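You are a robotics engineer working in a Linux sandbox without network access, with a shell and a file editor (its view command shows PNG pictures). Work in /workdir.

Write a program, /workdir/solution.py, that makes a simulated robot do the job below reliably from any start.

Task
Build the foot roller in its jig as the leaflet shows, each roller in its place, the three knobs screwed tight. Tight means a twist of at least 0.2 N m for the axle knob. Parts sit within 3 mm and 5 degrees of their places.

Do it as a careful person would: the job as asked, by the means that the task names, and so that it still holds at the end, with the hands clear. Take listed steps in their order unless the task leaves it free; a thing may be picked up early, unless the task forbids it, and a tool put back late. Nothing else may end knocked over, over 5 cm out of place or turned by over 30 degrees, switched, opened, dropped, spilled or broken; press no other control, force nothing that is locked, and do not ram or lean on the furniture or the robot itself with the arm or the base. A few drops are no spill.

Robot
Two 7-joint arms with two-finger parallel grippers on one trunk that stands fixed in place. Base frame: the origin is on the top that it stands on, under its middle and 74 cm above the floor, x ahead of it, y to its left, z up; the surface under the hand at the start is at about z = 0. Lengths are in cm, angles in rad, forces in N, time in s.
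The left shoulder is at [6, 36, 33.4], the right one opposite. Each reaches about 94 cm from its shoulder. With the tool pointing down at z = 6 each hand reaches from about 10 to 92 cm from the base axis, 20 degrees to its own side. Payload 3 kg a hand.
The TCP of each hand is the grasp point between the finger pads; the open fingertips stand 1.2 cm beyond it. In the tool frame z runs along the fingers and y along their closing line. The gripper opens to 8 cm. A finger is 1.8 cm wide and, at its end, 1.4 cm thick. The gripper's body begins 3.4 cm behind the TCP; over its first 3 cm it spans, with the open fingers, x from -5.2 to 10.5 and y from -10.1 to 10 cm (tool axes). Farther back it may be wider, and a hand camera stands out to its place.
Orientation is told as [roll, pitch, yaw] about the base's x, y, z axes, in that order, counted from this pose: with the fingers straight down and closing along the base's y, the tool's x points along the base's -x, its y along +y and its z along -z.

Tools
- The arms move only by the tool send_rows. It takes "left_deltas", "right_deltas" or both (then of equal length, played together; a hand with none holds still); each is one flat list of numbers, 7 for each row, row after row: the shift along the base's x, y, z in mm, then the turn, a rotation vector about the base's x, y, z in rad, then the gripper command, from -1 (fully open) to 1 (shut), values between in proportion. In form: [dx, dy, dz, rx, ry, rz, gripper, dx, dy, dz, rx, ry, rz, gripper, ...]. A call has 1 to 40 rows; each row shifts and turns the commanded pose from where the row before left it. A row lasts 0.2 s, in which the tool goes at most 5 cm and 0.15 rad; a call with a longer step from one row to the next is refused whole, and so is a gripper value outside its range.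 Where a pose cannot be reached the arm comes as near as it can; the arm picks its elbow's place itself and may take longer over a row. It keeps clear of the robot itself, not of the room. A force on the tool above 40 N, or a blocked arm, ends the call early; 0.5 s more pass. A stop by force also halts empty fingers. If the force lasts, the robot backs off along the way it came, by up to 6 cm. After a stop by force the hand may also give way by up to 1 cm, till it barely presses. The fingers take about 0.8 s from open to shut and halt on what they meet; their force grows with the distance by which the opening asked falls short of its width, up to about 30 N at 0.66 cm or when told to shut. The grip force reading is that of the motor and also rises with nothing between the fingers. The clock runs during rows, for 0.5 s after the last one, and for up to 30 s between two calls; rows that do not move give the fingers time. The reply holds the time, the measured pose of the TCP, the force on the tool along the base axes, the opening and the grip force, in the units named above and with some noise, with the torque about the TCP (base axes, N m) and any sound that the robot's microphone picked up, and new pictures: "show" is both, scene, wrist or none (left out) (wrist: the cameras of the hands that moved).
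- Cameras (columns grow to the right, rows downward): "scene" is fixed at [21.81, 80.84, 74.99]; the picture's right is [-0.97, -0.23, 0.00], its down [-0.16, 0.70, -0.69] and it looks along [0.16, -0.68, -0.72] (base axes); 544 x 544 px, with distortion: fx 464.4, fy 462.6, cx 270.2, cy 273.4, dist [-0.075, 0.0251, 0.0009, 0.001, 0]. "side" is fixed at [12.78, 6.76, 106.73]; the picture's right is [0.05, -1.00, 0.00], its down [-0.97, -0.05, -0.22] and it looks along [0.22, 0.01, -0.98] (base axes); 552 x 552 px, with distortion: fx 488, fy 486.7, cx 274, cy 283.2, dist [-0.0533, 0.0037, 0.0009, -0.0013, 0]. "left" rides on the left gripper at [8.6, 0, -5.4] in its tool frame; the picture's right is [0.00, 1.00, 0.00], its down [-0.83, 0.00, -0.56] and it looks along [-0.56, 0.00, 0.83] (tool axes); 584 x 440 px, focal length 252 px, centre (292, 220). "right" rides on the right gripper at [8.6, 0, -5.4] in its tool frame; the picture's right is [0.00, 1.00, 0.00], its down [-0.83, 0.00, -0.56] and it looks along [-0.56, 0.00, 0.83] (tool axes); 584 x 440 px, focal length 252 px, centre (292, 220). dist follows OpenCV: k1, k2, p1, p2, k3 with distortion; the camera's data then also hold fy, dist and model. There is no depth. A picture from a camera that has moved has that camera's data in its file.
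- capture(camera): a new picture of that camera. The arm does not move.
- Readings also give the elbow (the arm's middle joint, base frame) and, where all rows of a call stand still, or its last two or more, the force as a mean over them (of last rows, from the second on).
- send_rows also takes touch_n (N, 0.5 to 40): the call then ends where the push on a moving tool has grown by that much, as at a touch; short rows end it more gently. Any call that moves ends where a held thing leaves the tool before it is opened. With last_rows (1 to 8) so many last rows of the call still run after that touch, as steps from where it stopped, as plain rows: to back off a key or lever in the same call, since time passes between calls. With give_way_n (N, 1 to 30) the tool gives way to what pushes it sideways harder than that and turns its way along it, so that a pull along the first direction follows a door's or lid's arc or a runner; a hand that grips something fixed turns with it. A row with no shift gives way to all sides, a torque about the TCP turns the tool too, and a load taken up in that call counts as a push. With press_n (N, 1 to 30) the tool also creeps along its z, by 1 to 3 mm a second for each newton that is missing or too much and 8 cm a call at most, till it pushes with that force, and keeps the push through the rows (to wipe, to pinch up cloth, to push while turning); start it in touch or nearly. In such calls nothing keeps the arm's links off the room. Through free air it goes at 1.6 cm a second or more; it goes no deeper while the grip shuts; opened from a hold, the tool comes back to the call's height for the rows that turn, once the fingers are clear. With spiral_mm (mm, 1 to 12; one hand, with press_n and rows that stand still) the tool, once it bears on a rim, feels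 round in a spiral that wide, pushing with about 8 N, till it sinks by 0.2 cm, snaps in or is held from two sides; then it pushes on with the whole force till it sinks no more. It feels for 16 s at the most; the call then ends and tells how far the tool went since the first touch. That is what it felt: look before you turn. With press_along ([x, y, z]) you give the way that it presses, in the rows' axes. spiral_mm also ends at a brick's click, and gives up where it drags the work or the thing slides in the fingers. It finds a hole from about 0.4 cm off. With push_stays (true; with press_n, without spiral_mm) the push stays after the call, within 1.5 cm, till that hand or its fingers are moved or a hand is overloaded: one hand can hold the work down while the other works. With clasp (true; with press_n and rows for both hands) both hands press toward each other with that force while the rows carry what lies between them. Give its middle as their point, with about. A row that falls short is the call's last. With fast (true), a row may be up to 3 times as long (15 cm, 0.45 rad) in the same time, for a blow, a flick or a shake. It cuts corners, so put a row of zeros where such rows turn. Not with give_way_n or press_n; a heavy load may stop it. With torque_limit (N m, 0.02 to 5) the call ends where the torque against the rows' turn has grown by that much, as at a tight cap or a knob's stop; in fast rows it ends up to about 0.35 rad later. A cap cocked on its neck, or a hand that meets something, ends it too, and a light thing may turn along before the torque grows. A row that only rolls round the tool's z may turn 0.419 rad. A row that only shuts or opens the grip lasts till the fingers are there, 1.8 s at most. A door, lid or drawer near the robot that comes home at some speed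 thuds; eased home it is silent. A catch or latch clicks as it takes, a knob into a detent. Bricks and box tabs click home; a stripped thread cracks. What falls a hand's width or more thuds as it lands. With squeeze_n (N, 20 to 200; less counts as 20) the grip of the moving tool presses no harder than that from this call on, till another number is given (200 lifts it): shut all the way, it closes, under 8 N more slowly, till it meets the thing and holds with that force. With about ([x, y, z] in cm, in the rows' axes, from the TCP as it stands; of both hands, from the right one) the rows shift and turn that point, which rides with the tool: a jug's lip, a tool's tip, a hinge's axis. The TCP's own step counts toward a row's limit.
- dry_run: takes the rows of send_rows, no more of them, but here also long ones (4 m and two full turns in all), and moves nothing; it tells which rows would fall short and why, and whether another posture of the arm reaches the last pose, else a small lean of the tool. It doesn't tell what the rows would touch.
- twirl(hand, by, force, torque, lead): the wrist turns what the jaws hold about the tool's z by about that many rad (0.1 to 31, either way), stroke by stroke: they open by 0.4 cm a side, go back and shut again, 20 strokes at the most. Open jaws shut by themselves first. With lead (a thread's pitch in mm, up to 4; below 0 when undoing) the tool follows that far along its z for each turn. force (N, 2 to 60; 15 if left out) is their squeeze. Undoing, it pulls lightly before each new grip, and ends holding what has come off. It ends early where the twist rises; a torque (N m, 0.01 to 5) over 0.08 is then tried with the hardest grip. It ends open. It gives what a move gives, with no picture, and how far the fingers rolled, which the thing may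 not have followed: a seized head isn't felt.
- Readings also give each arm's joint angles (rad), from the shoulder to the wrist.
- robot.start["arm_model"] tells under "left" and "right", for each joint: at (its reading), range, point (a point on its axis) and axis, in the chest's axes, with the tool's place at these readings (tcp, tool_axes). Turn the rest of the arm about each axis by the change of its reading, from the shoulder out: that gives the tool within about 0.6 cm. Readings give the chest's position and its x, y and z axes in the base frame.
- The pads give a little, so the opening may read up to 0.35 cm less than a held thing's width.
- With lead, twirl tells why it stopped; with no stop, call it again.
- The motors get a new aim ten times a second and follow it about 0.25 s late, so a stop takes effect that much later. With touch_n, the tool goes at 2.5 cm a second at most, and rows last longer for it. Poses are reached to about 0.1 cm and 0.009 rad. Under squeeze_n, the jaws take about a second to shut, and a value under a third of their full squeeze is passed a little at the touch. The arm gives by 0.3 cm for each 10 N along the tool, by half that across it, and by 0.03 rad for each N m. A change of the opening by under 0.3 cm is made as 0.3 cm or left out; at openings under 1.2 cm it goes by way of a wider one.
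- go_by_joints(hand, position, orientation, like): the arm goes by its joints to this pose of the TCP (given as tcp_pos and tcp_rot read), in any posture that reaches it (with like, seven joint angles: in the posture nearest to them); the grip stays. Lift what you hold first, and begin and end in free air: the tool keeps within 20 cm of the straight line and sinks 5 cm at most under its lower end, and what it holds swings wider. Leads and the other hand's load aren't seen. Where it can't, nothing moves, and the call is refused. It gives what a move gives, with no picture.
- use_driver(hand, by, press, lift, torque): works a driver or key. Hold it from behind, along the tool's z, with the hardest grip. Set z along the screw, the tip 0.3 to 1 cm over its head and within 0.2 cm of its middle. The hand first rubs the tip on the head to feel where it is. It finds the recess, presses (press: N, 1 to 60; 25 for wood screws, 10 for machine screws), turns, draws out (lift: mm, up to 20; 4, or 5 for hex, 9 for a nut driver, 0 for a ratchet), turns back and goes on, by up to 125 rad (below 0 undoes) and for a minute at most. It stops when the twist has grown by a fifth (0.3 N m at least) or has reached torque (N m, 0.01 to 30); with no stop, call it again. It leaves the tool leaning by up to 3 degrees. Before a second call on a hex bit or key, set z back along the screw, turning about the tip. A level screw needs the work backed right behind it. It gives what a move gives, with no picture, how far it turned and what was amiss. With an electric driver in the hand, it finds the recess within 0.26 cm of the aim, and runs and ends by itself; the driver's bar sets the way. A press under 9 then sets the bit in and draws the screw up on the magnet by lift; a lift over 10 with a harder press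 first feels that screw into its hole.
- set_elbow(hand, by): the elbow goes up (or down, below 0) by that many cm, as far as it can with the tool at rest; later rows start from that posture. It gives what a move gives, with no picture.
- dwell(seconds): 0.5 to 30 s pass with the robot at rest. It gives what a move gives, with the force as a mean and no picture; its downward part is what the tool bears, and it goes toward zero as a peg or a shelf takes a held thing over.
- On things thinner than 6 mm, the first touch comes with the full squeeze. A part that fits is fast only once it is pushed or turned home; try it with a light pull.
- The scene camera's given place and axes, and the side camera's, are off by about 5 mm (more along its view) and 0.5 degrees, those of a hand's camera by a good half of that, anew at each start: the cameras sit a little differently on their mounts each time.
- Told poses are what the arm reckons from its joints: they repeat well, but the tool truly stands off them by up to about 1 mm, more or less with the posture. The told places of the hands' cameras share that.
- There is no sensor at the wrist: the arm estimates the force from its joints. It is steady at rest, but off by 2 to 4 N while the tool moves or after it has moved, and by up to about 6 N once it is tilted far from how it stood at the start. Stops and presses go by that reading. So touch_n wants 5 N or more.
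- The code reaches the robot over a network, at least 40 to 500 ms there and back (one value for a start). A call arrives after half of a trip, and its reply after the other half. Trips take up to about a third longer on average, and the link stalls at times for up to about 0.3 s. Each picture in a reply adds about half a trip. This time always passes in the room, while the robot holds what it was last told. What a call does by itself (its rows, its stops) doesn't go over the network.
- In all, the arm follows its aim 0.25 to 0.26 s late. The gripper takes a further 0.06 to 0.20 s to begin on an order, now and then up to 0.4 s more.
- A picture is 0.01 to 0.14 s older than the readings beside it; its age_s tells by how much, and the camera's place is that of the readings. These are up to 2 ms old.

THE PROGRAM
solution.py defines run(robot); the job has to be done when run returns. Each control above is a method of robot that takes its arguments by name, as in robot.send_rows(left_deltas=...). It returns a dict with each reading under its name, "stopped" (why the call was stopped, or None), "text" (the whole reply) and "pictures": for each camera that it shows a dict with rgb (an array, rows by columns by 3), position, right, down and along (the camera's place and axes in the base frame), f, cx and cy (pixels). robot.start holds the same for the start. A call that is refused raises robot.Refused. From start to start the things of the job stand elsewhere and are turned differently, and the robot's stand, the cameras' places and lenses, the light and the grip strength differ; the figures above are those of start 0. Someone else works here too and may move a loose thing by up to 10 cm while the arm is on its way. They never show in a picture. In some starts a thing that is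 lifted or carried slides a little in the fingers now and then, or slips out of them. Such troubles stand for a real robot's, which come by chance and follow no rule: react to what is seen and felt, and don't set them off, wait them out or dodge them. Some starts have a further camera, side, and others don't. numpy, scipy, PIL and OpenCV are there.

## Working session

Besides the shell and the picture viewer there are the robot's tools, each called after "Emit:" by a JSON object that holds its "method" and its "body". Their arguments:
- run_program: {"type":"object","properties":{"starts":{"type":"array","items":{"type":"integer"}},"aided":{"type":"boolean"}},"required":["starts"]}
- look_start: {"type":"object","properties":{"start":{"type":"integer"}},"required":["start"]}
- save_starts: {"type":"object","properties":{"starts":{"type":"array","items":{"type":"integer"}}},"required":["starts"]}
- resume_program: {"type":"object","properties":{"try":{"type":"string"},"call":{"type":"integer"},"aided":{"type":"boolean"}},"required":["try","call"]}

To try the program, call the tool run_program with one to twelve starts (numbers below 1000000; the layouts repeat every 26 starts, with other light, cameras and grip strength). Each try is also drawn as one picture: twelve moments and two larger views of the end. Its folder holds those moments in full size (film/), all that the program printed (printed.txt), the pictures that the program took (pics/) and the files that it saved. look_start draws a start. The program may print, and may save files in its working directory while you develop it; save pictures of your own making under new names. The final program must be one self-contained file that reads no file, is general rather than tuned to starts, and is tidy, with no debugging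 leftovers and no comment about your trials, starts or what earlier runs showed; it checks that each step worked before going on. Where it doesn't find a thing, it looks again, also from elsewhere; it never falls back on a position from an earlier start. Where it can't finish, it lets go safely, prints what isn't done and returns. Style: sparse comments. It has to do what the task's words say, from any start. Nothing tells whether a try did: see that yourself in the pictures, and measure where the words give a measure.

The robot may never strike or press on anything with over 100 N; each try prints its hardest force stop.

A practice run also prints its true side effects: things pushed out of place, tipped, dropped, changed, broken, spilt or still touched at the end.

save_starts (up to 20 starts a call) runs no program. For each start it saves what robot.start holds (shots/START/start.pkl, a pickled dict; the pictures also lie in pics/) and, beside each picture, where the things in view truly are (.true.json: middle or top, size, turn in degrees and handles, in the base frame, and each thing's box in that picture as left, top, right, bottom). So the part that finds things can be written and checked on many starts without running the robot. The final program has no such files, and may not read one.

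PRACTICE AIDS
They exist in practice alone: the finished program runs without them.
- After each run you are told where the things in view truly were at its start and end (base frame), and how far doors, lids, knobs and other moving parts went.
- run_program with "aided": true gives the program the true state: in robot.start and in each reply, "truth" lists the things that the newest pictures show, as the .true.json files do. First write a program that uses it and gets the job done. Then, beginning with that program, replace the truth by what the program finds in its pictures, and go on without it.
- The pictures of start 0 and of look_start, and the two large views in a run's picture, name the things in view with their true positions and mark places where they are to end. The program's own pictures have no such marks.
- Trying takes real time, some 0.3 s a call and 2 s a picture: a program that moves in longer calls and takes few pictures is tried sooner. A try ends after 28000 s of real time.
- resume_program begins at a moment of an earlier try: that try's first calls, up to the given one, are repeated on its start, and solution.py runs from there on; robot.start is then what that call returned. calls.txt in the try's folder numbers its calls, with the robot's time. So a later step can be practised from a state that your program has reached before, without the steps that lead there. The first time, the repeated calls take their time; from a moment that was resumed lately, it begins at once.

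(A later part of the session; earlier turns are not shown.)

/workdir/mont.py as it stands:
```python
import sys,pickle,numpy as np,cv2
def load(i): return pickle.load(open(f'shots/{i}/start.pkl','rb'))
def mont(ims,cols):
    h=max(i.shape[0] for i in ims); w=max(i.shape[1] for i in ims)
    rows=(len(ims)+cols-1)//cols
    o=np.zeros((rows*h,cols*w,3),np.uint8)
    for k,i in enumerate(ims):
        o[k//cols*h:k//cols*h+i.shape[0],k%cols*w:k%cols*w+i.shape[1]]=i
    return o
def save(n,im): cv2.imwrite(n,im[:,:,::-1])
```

View /workdir/v/a.png

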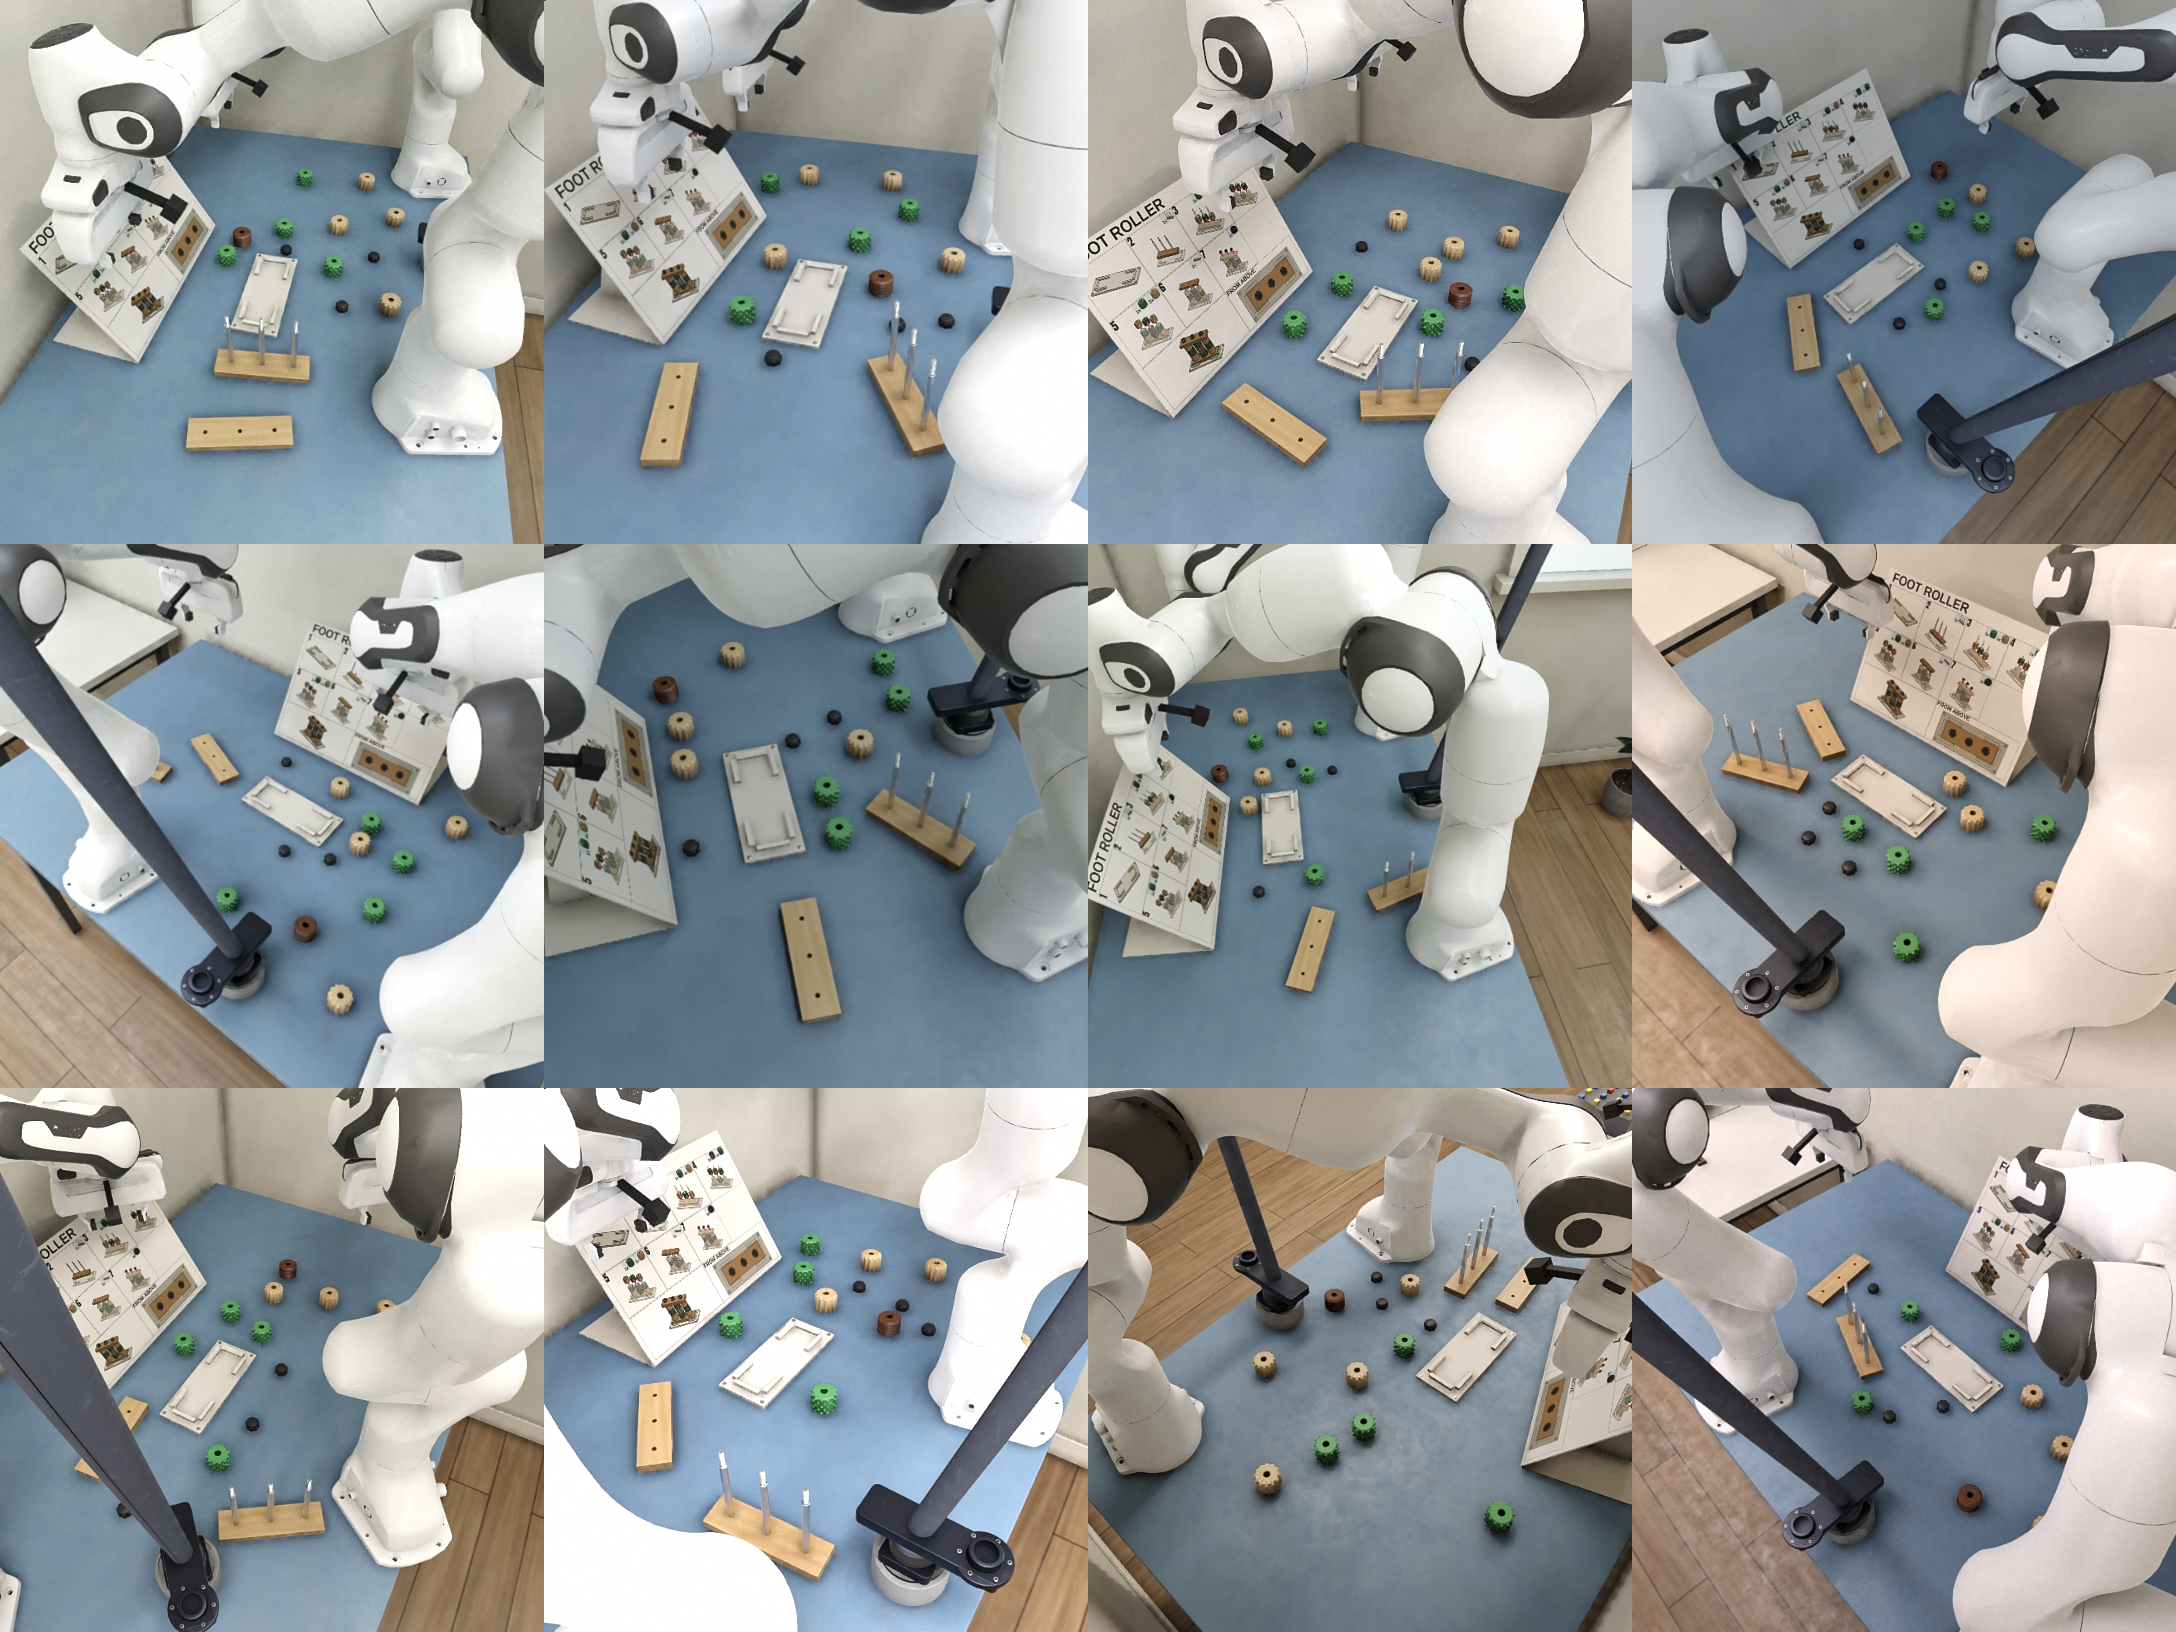

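```bash
cd /workdir; python3 -c "
from mont import *
ims=[load(i)['pictures']['side']['rgb'] for i in range(26)]
save('v/a.png',mont(ims[:9],3))
save('v/b.png',mont(ims[9:18],3))
save('v/c.png',mont(ims[18:26],3))
for i in range(26): print(i,load(i)['pictures']['side']['position'])
"
```

```text
0 [ 12.78   6.76 106.73]
1 [ 40.03 152.67  70.53]
2 [ 47.55 158.73  65.  ]
3 [64.63 56.96 44.32]
4 [ 46.74 118.08  42.64]
5 [  8.18  -4.58 109.82]
6 [ -6.76 128.    48.75]
7 [57.64 97.4  36.69]
8 [-67.66  37.9   64.7 ]
9 [54.89 89.04 50.02]
10 [ -9.06  -0.36 106.85]
11 [-21.43  11.99 142.39]
12 [-33.92 -43.64  34.93]
13 [13.67 87.74 32.77]
14 [50.94 93.44 39.81]
15 [15.2  86.18 37.05]
16 [  2.44  -7.94 108.37]
17 [-172.21  187.48  116.75]
18 [ -7.97 -13.2  109.5 ]
19 [ -8.63 -21.8  149.97]
20 [-16.8  -12.84 133.16]
21 [36.85 78.56 33.14]
22 [  3.82 -13.41 112.24]
23 [-51.89 -89.49  31.95]
24 [ 43.76 158.75  78.93]
25 [  5.79 -13.5  107.42]
```

View /workdir/v/a.png

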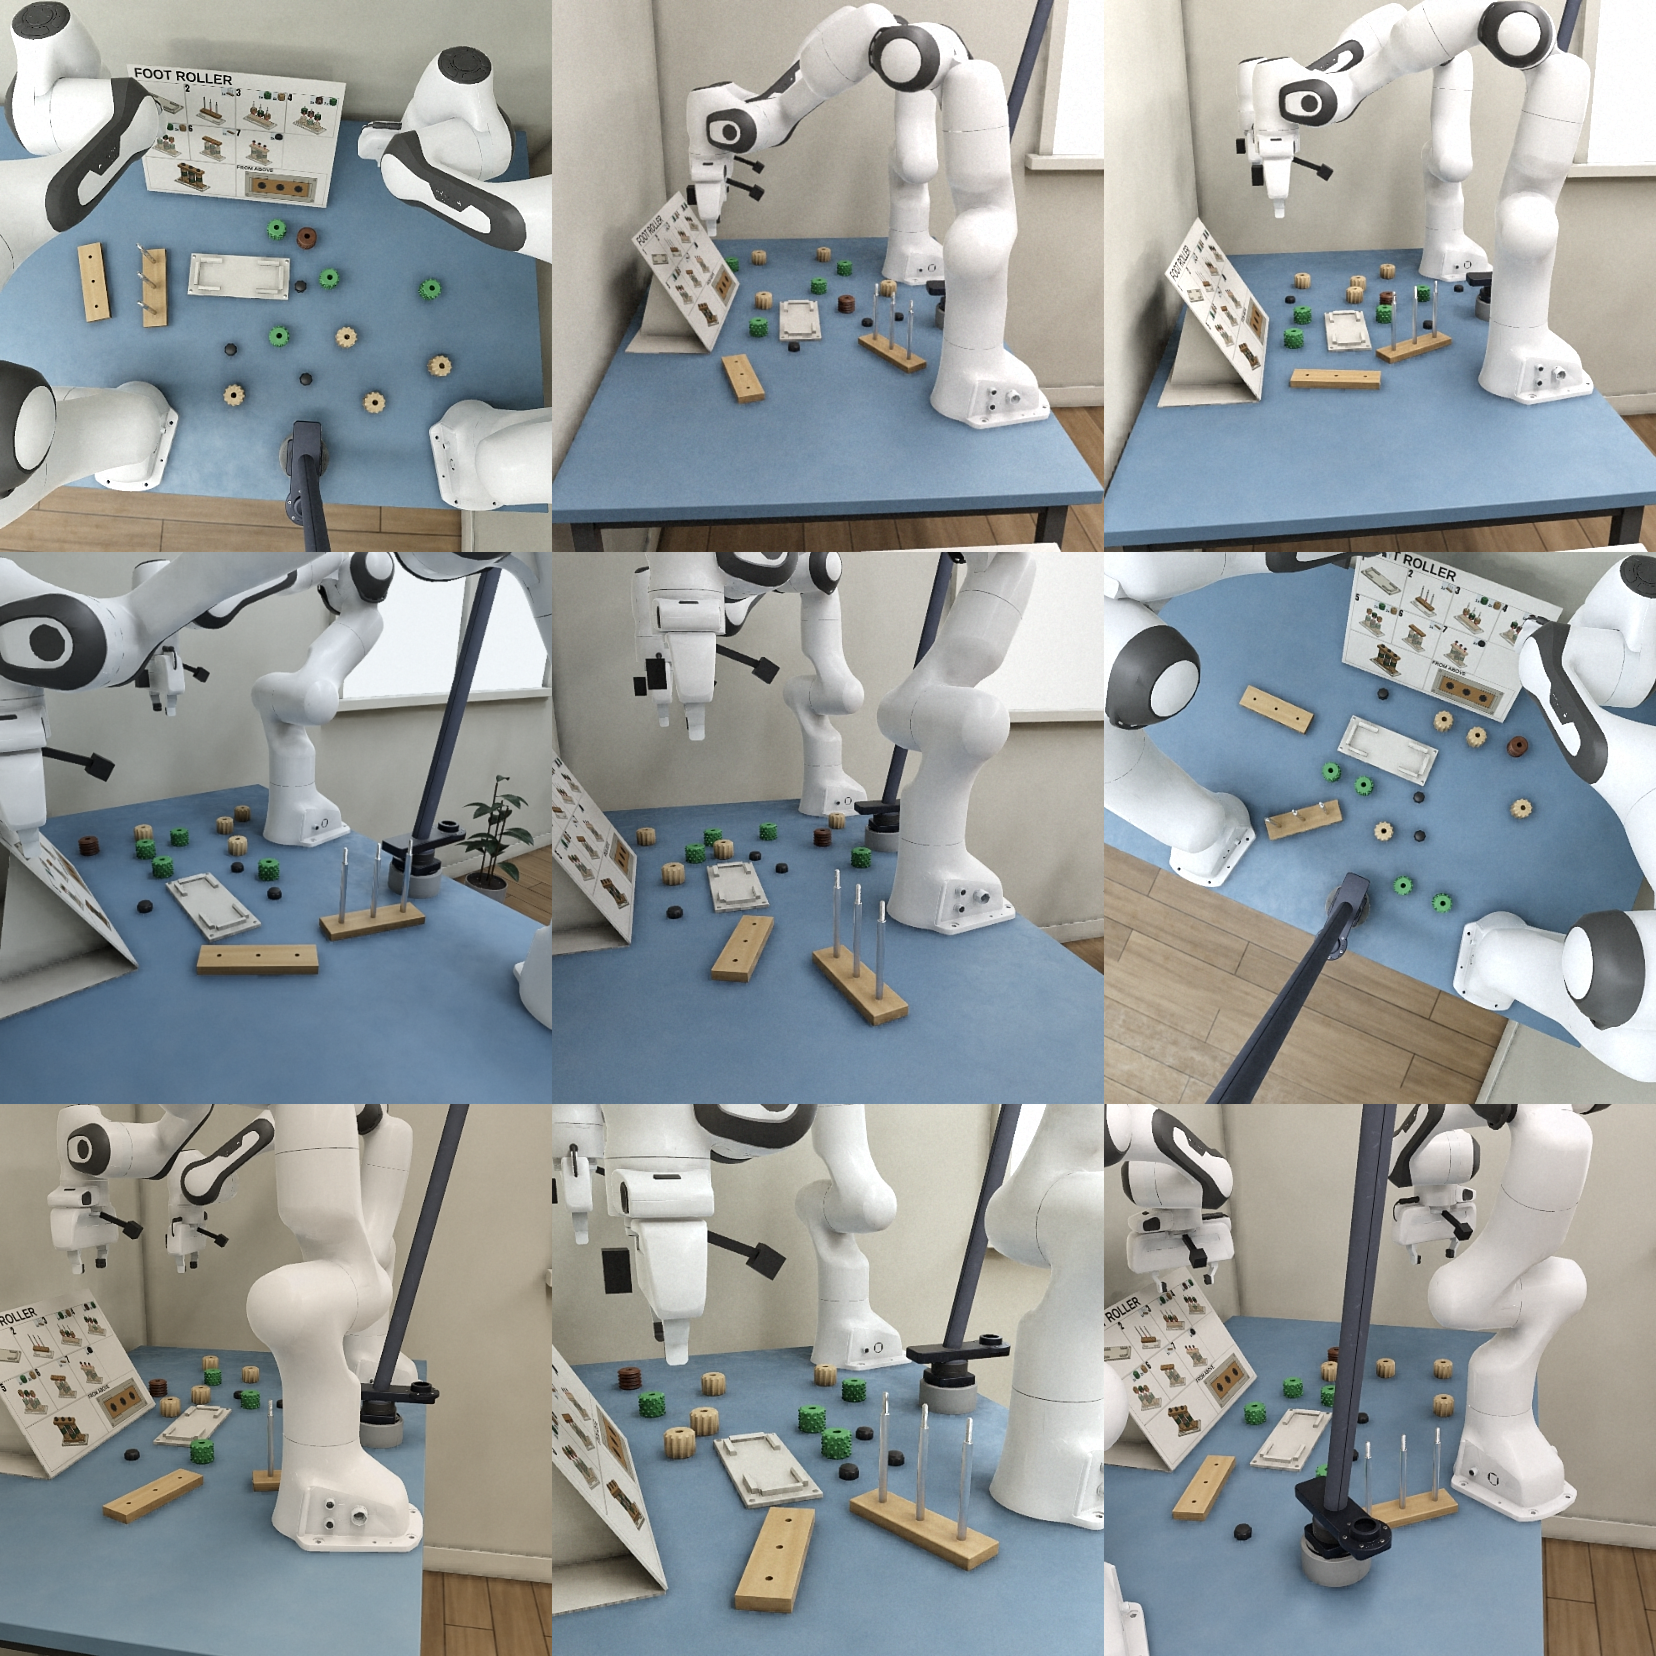

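View /workdir/v/b.png

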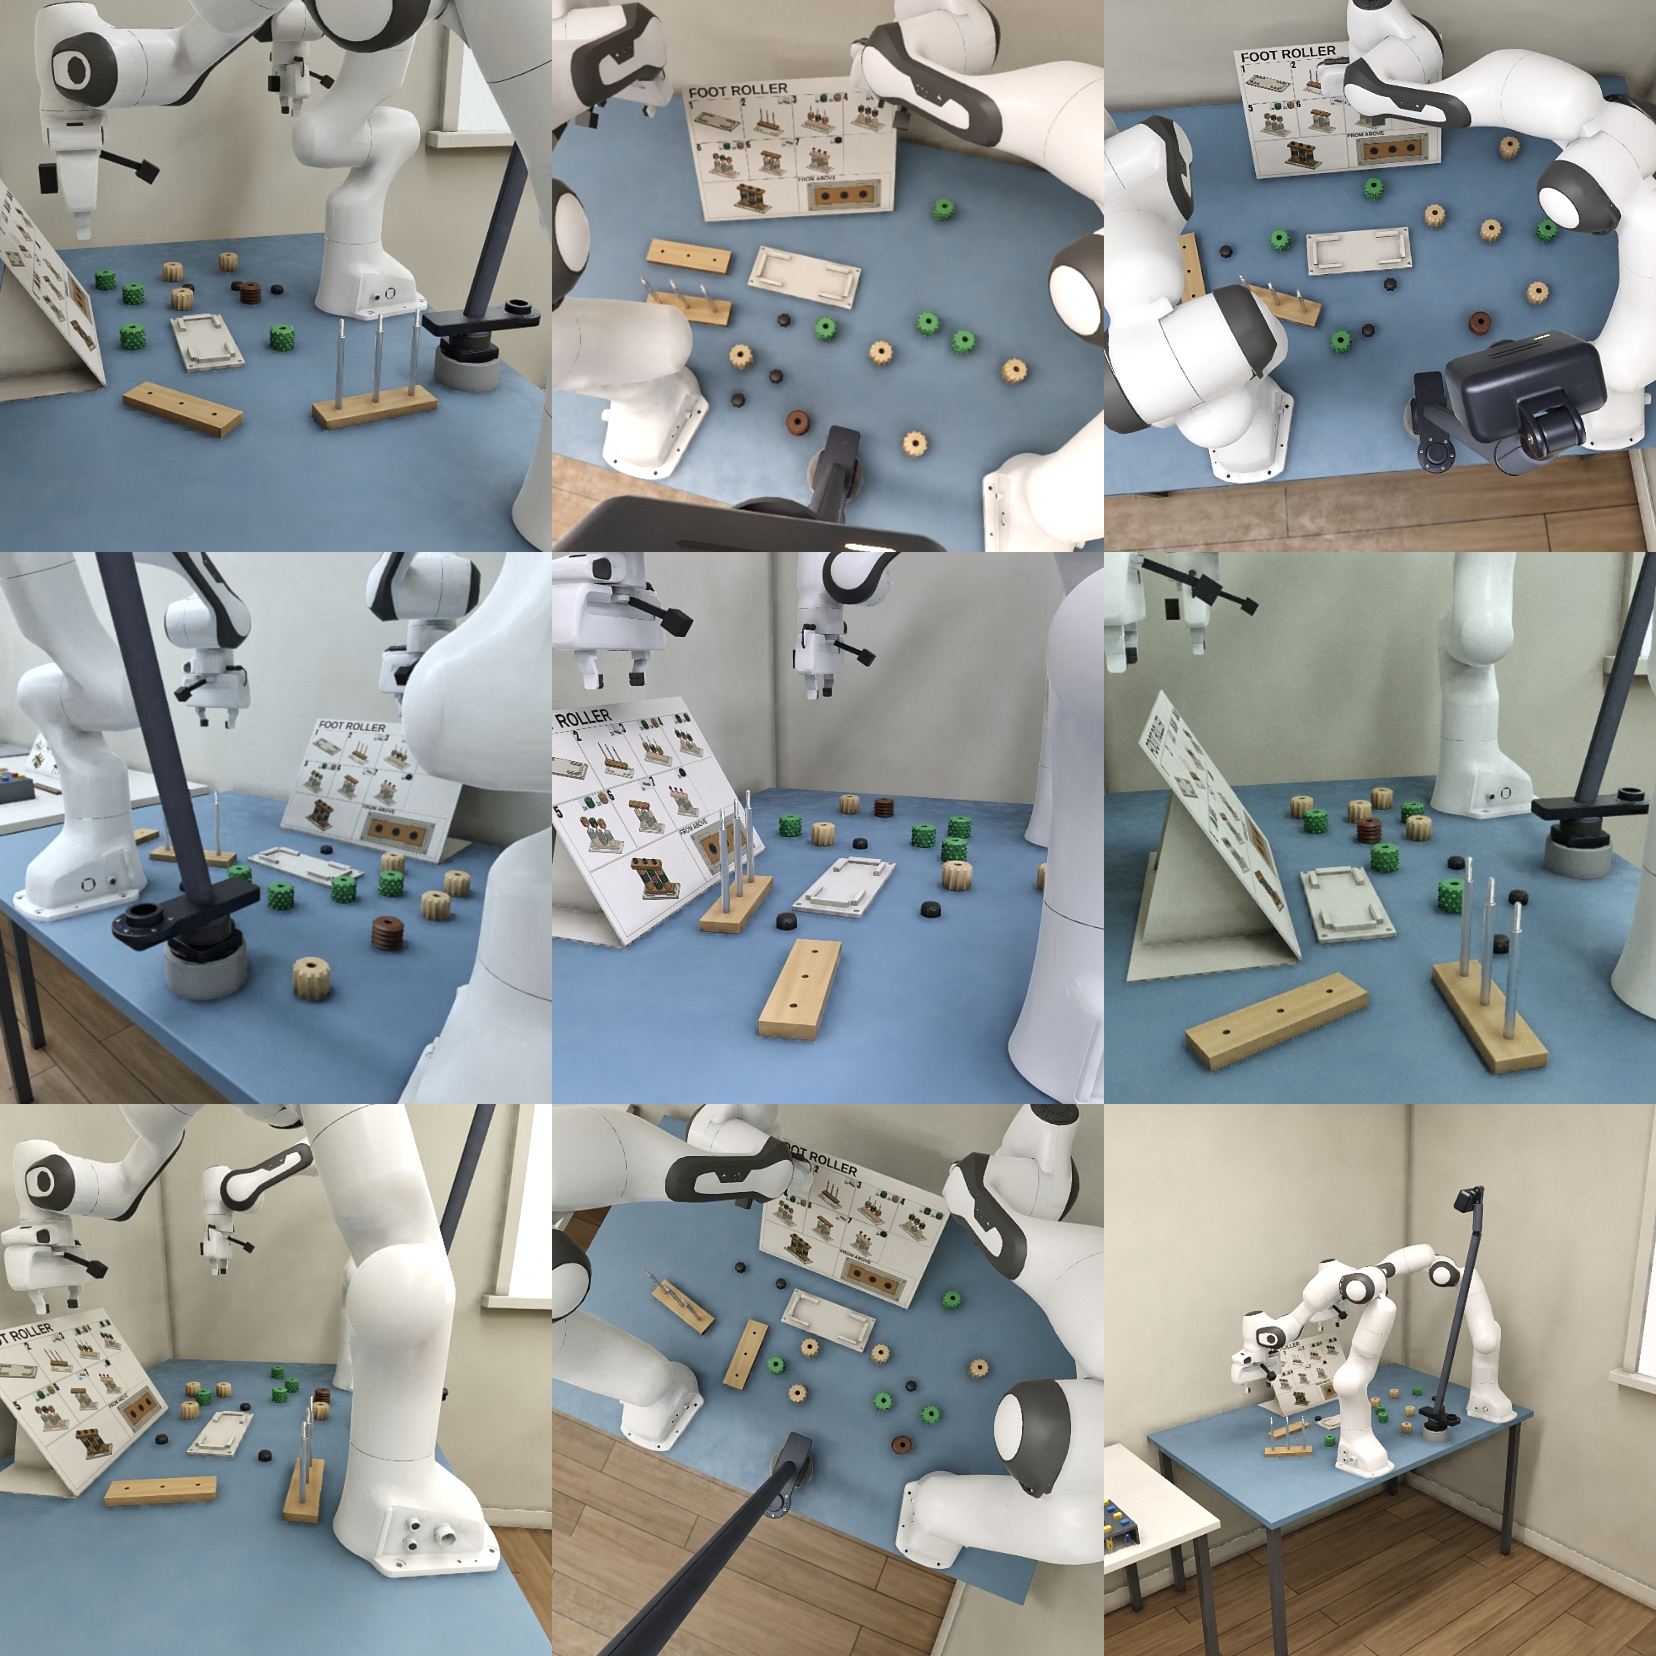

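```bash
cd /workdir; cat >> mont.py <<'E'
import json
def truth(i):
    s=load(i);T={}
    for c in s['pictures']:
        for t in json.load(open(f'shots/{i}/pics/000_{c}.true.json'))['things']:
            T[(t['name'],tuple(t['centre']))]=t
    return list(T.values())
def project(p,P):
    P=np.asarray(P,float)
    d=P-np.asarray(p['position'])
    z=d@np.asarray(p['along']);x=d@np.asarray(p['right'])/z;y=d@np.asarray(p['down'])/z
    if 'dist' in p:
        k1,k2,p1,p2,k3=p['dist'];r2=x*x+y*y;g=1+k1*r2+k2*r2*r2+k3*r2**3
        x,y=x*g+2*p1*x*y+p2*(r2+2*x*x),y*g+p1*(r2+2*y*y)+2*p2*x*y
    return np.stack([p['cx']+p['f']*x,p['cy']+p.get('fy',p['f'])*y],-1),z
def rect(p,o,u,v,w,h):
    a,b=np.meshgrid(np.arange(w),np.arange(h))
    P=np.asarray(o)+a[...,None]*np.asarray(u)+b[...,None]*np.asarray(v)
    uv,z=project(p,P);uv[z<0]=-100
    return cv2.remap(p['rgb'],uv[...,0].astype('f4'),uv[...,1].astype('f4'),cv2.INTER_CUBIC)
E
python3 -c "
from mont import *
ims=[]
for i in range(26):
    s=load(i);L=[t for t in truth(i) if 'leaf' in t['name']][0]
    a=np.radians(L['yaw']);ex=np.array([np.cos(a),np.sin(a),0]);ey=np.array([-np.sin(a),np.cos(a),0])
    c=np.array(L['centre'],float)
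    top=c+ey*9.3+[0,0,13.2]-ex*21; dn=(-ey*18.9-np.array([0,0,26.4]))
    best=None
    for k,p in s['pictures'].items():
        g=np.array([top+ex*42*u+dn*v for u in np.linspace(0,1,9) for v in np.linspace(0.1,.7,7)])
        uv,z=project(p,g);H,W=p['rgb'].shape[:2]
        n=np.cross(ex,dn);n/=np.linalg.norm(n);d=p['position']-c
        sc=np.mean((z>0)&(uv[:,0]>0)&(uv[:,0]<W)&(uv[:,1]>0)&(uv[:,1]<H))**3*p['f']**2*abs(n@d)/np.linalg.norm(d)**3
        if best is None or sc>best[0]: best=(sc,p)
    ims.append(rect(best[1],top,ex*42/480,dn/370,480,370))
save('v/a.png',mont(ims[:16],4))
"
```

```text
(no output)
```

View /workdir/v/a.png

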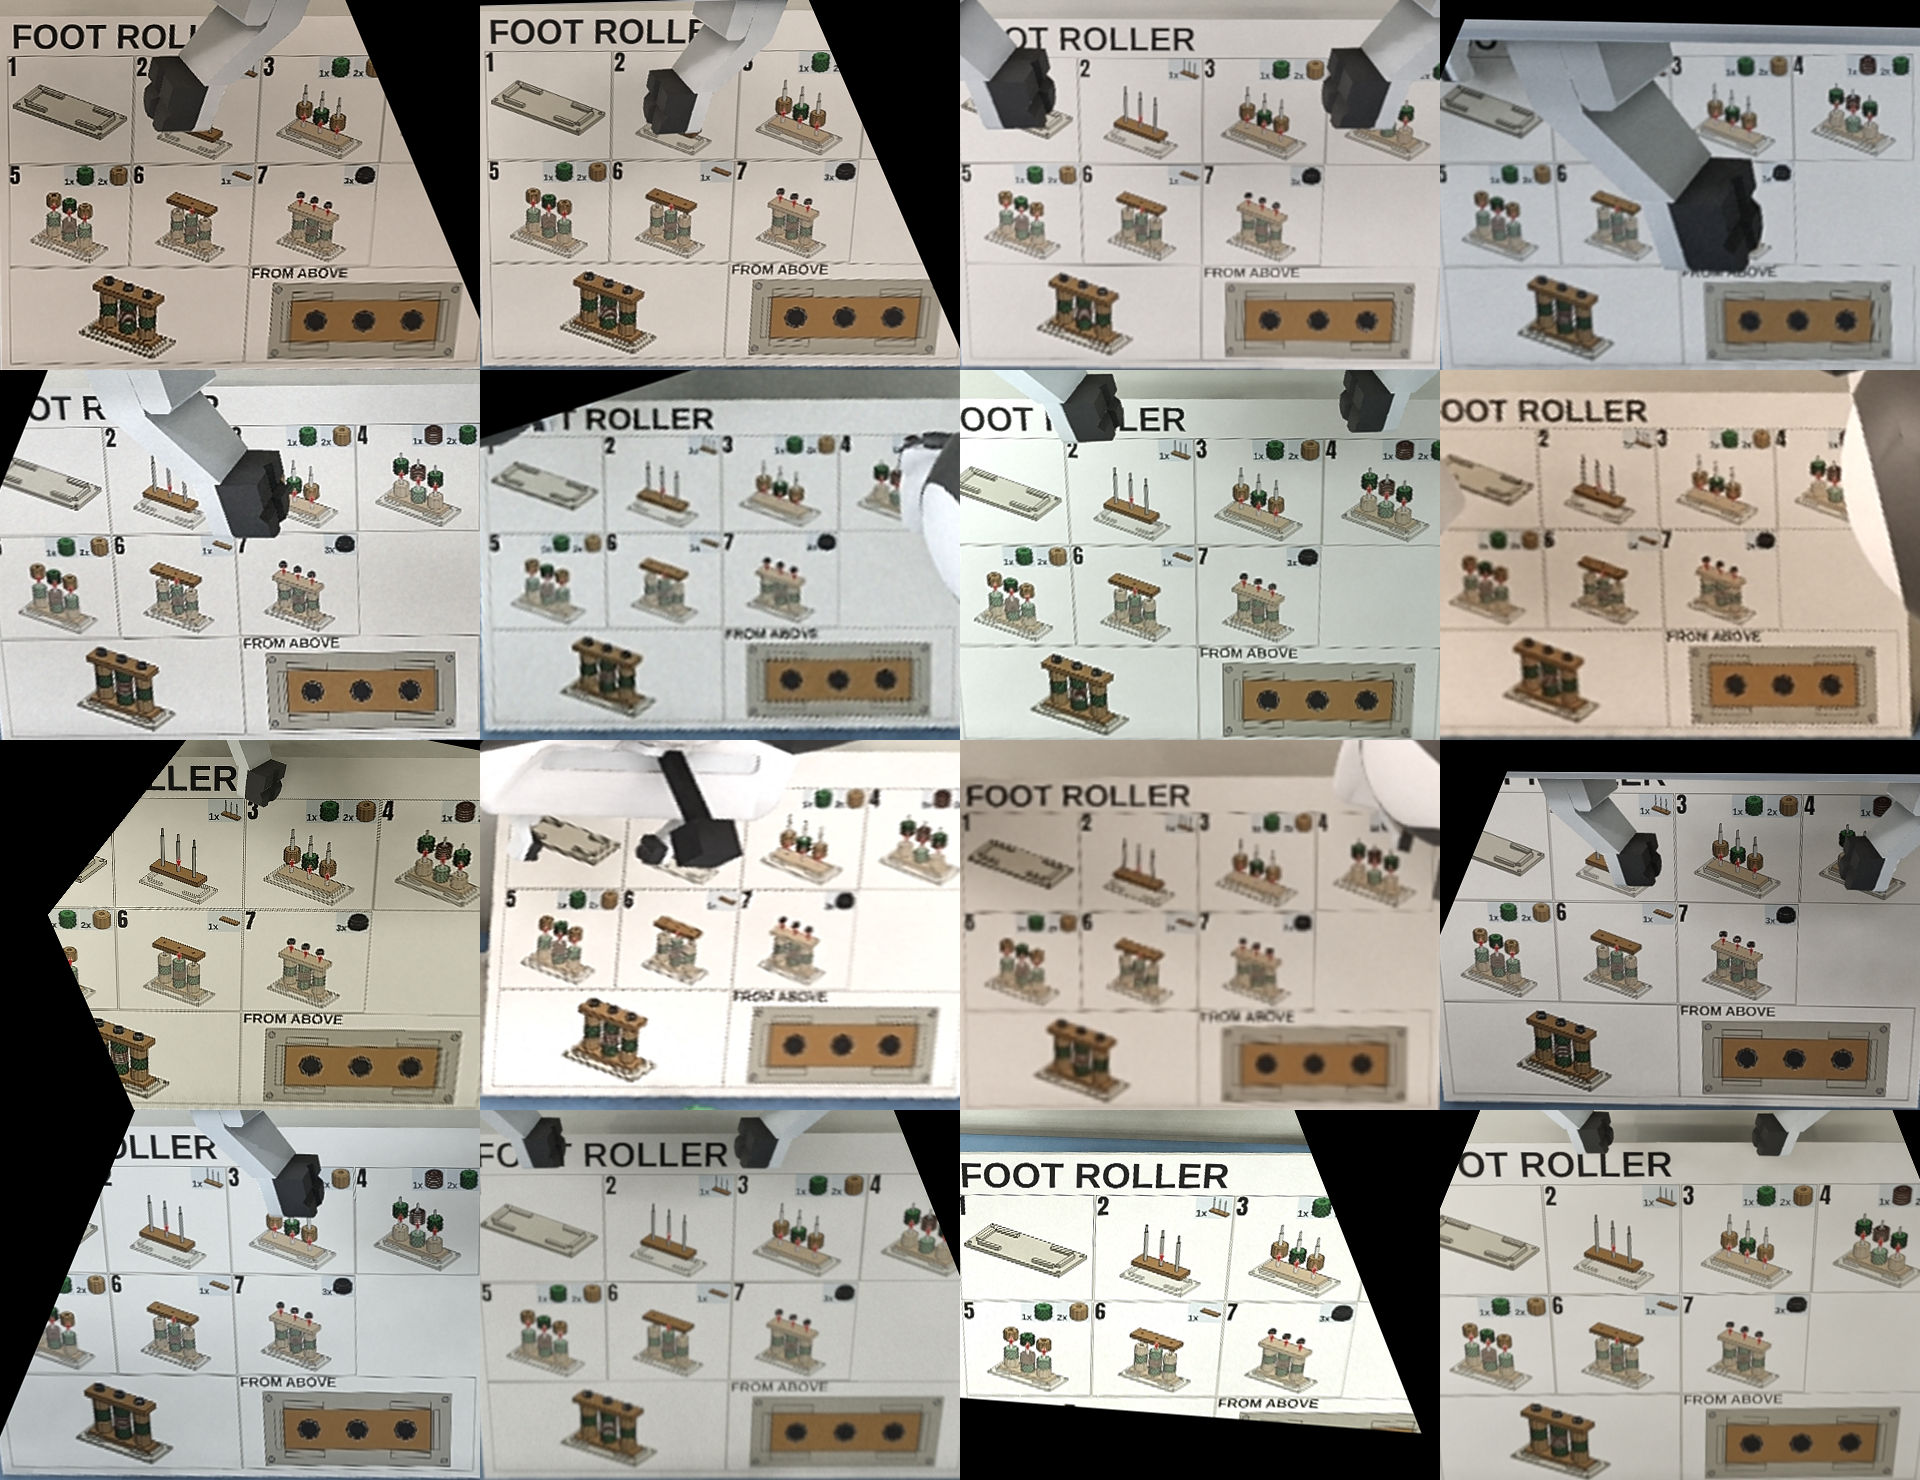

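```bash
cd /workdir; python3 -c "
from mont import *
ims=[]
S=3.2
for i in range(26):
    s=load(i)
    p=s['pictures']['scene']
    im=rect(p,[90,75,0],[0,-1/S,0],[-1/S,0,0],int(150*S),int(105*S))
    im=(im*0.7).astype('u1').copy()
    f=lambda x,y:(int((75-y)*S),int((90-x)*S))
    for t in truth(i):
        c=t['centre'];a=np.radians(t['yaw']);ex=np.array([np.cos(a),np.sin(a)]);ey=np.array([-ex[1],ex[0]])
        col={'flut':(255,220,150),'stud':(0,255,0),'ridg':(255,80,0),'axle':(255,0,255),'side':(255,255,0),'foot':(255,0,0)}[t['name'][:4]]
        if 'roller' in t['name'][-6:] or 'knob' in t['name']: cv2.circle(im,f(*c[:2]),int(t['size'][0]/2*S),col,1)
        else:
            q=[f(*(np.array(c[:2])+ex*u*t['size'][0]/2+ey*v*t['size'][1]/2)) for u,v in((1,1),(1,-1),(-1,-1),(-1,1))]
            cv2.polylines(im,[np.array(q)],True,col,1)
    for y in (36,-36): cv2.circle(im,f(6,y),int(8*S),(0,255,255),1)
    cv2.circle(im,f(0,0),int(4*S),(0,255,255),1)
    for h in('left','right'): cv2.drawMarker(im,f(*s[h+'_tcp_pos'][:2]),(255,255,255),0,10)
    cv2.putText(im,str(i),(5,20),0,.7,(255,255,255),2)
    ims.append(im)
save('v/a.png',mont(ims[:16],4))
save('v/b.png',mont(ims[16:],4))
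"
```

```text
(no output)
```

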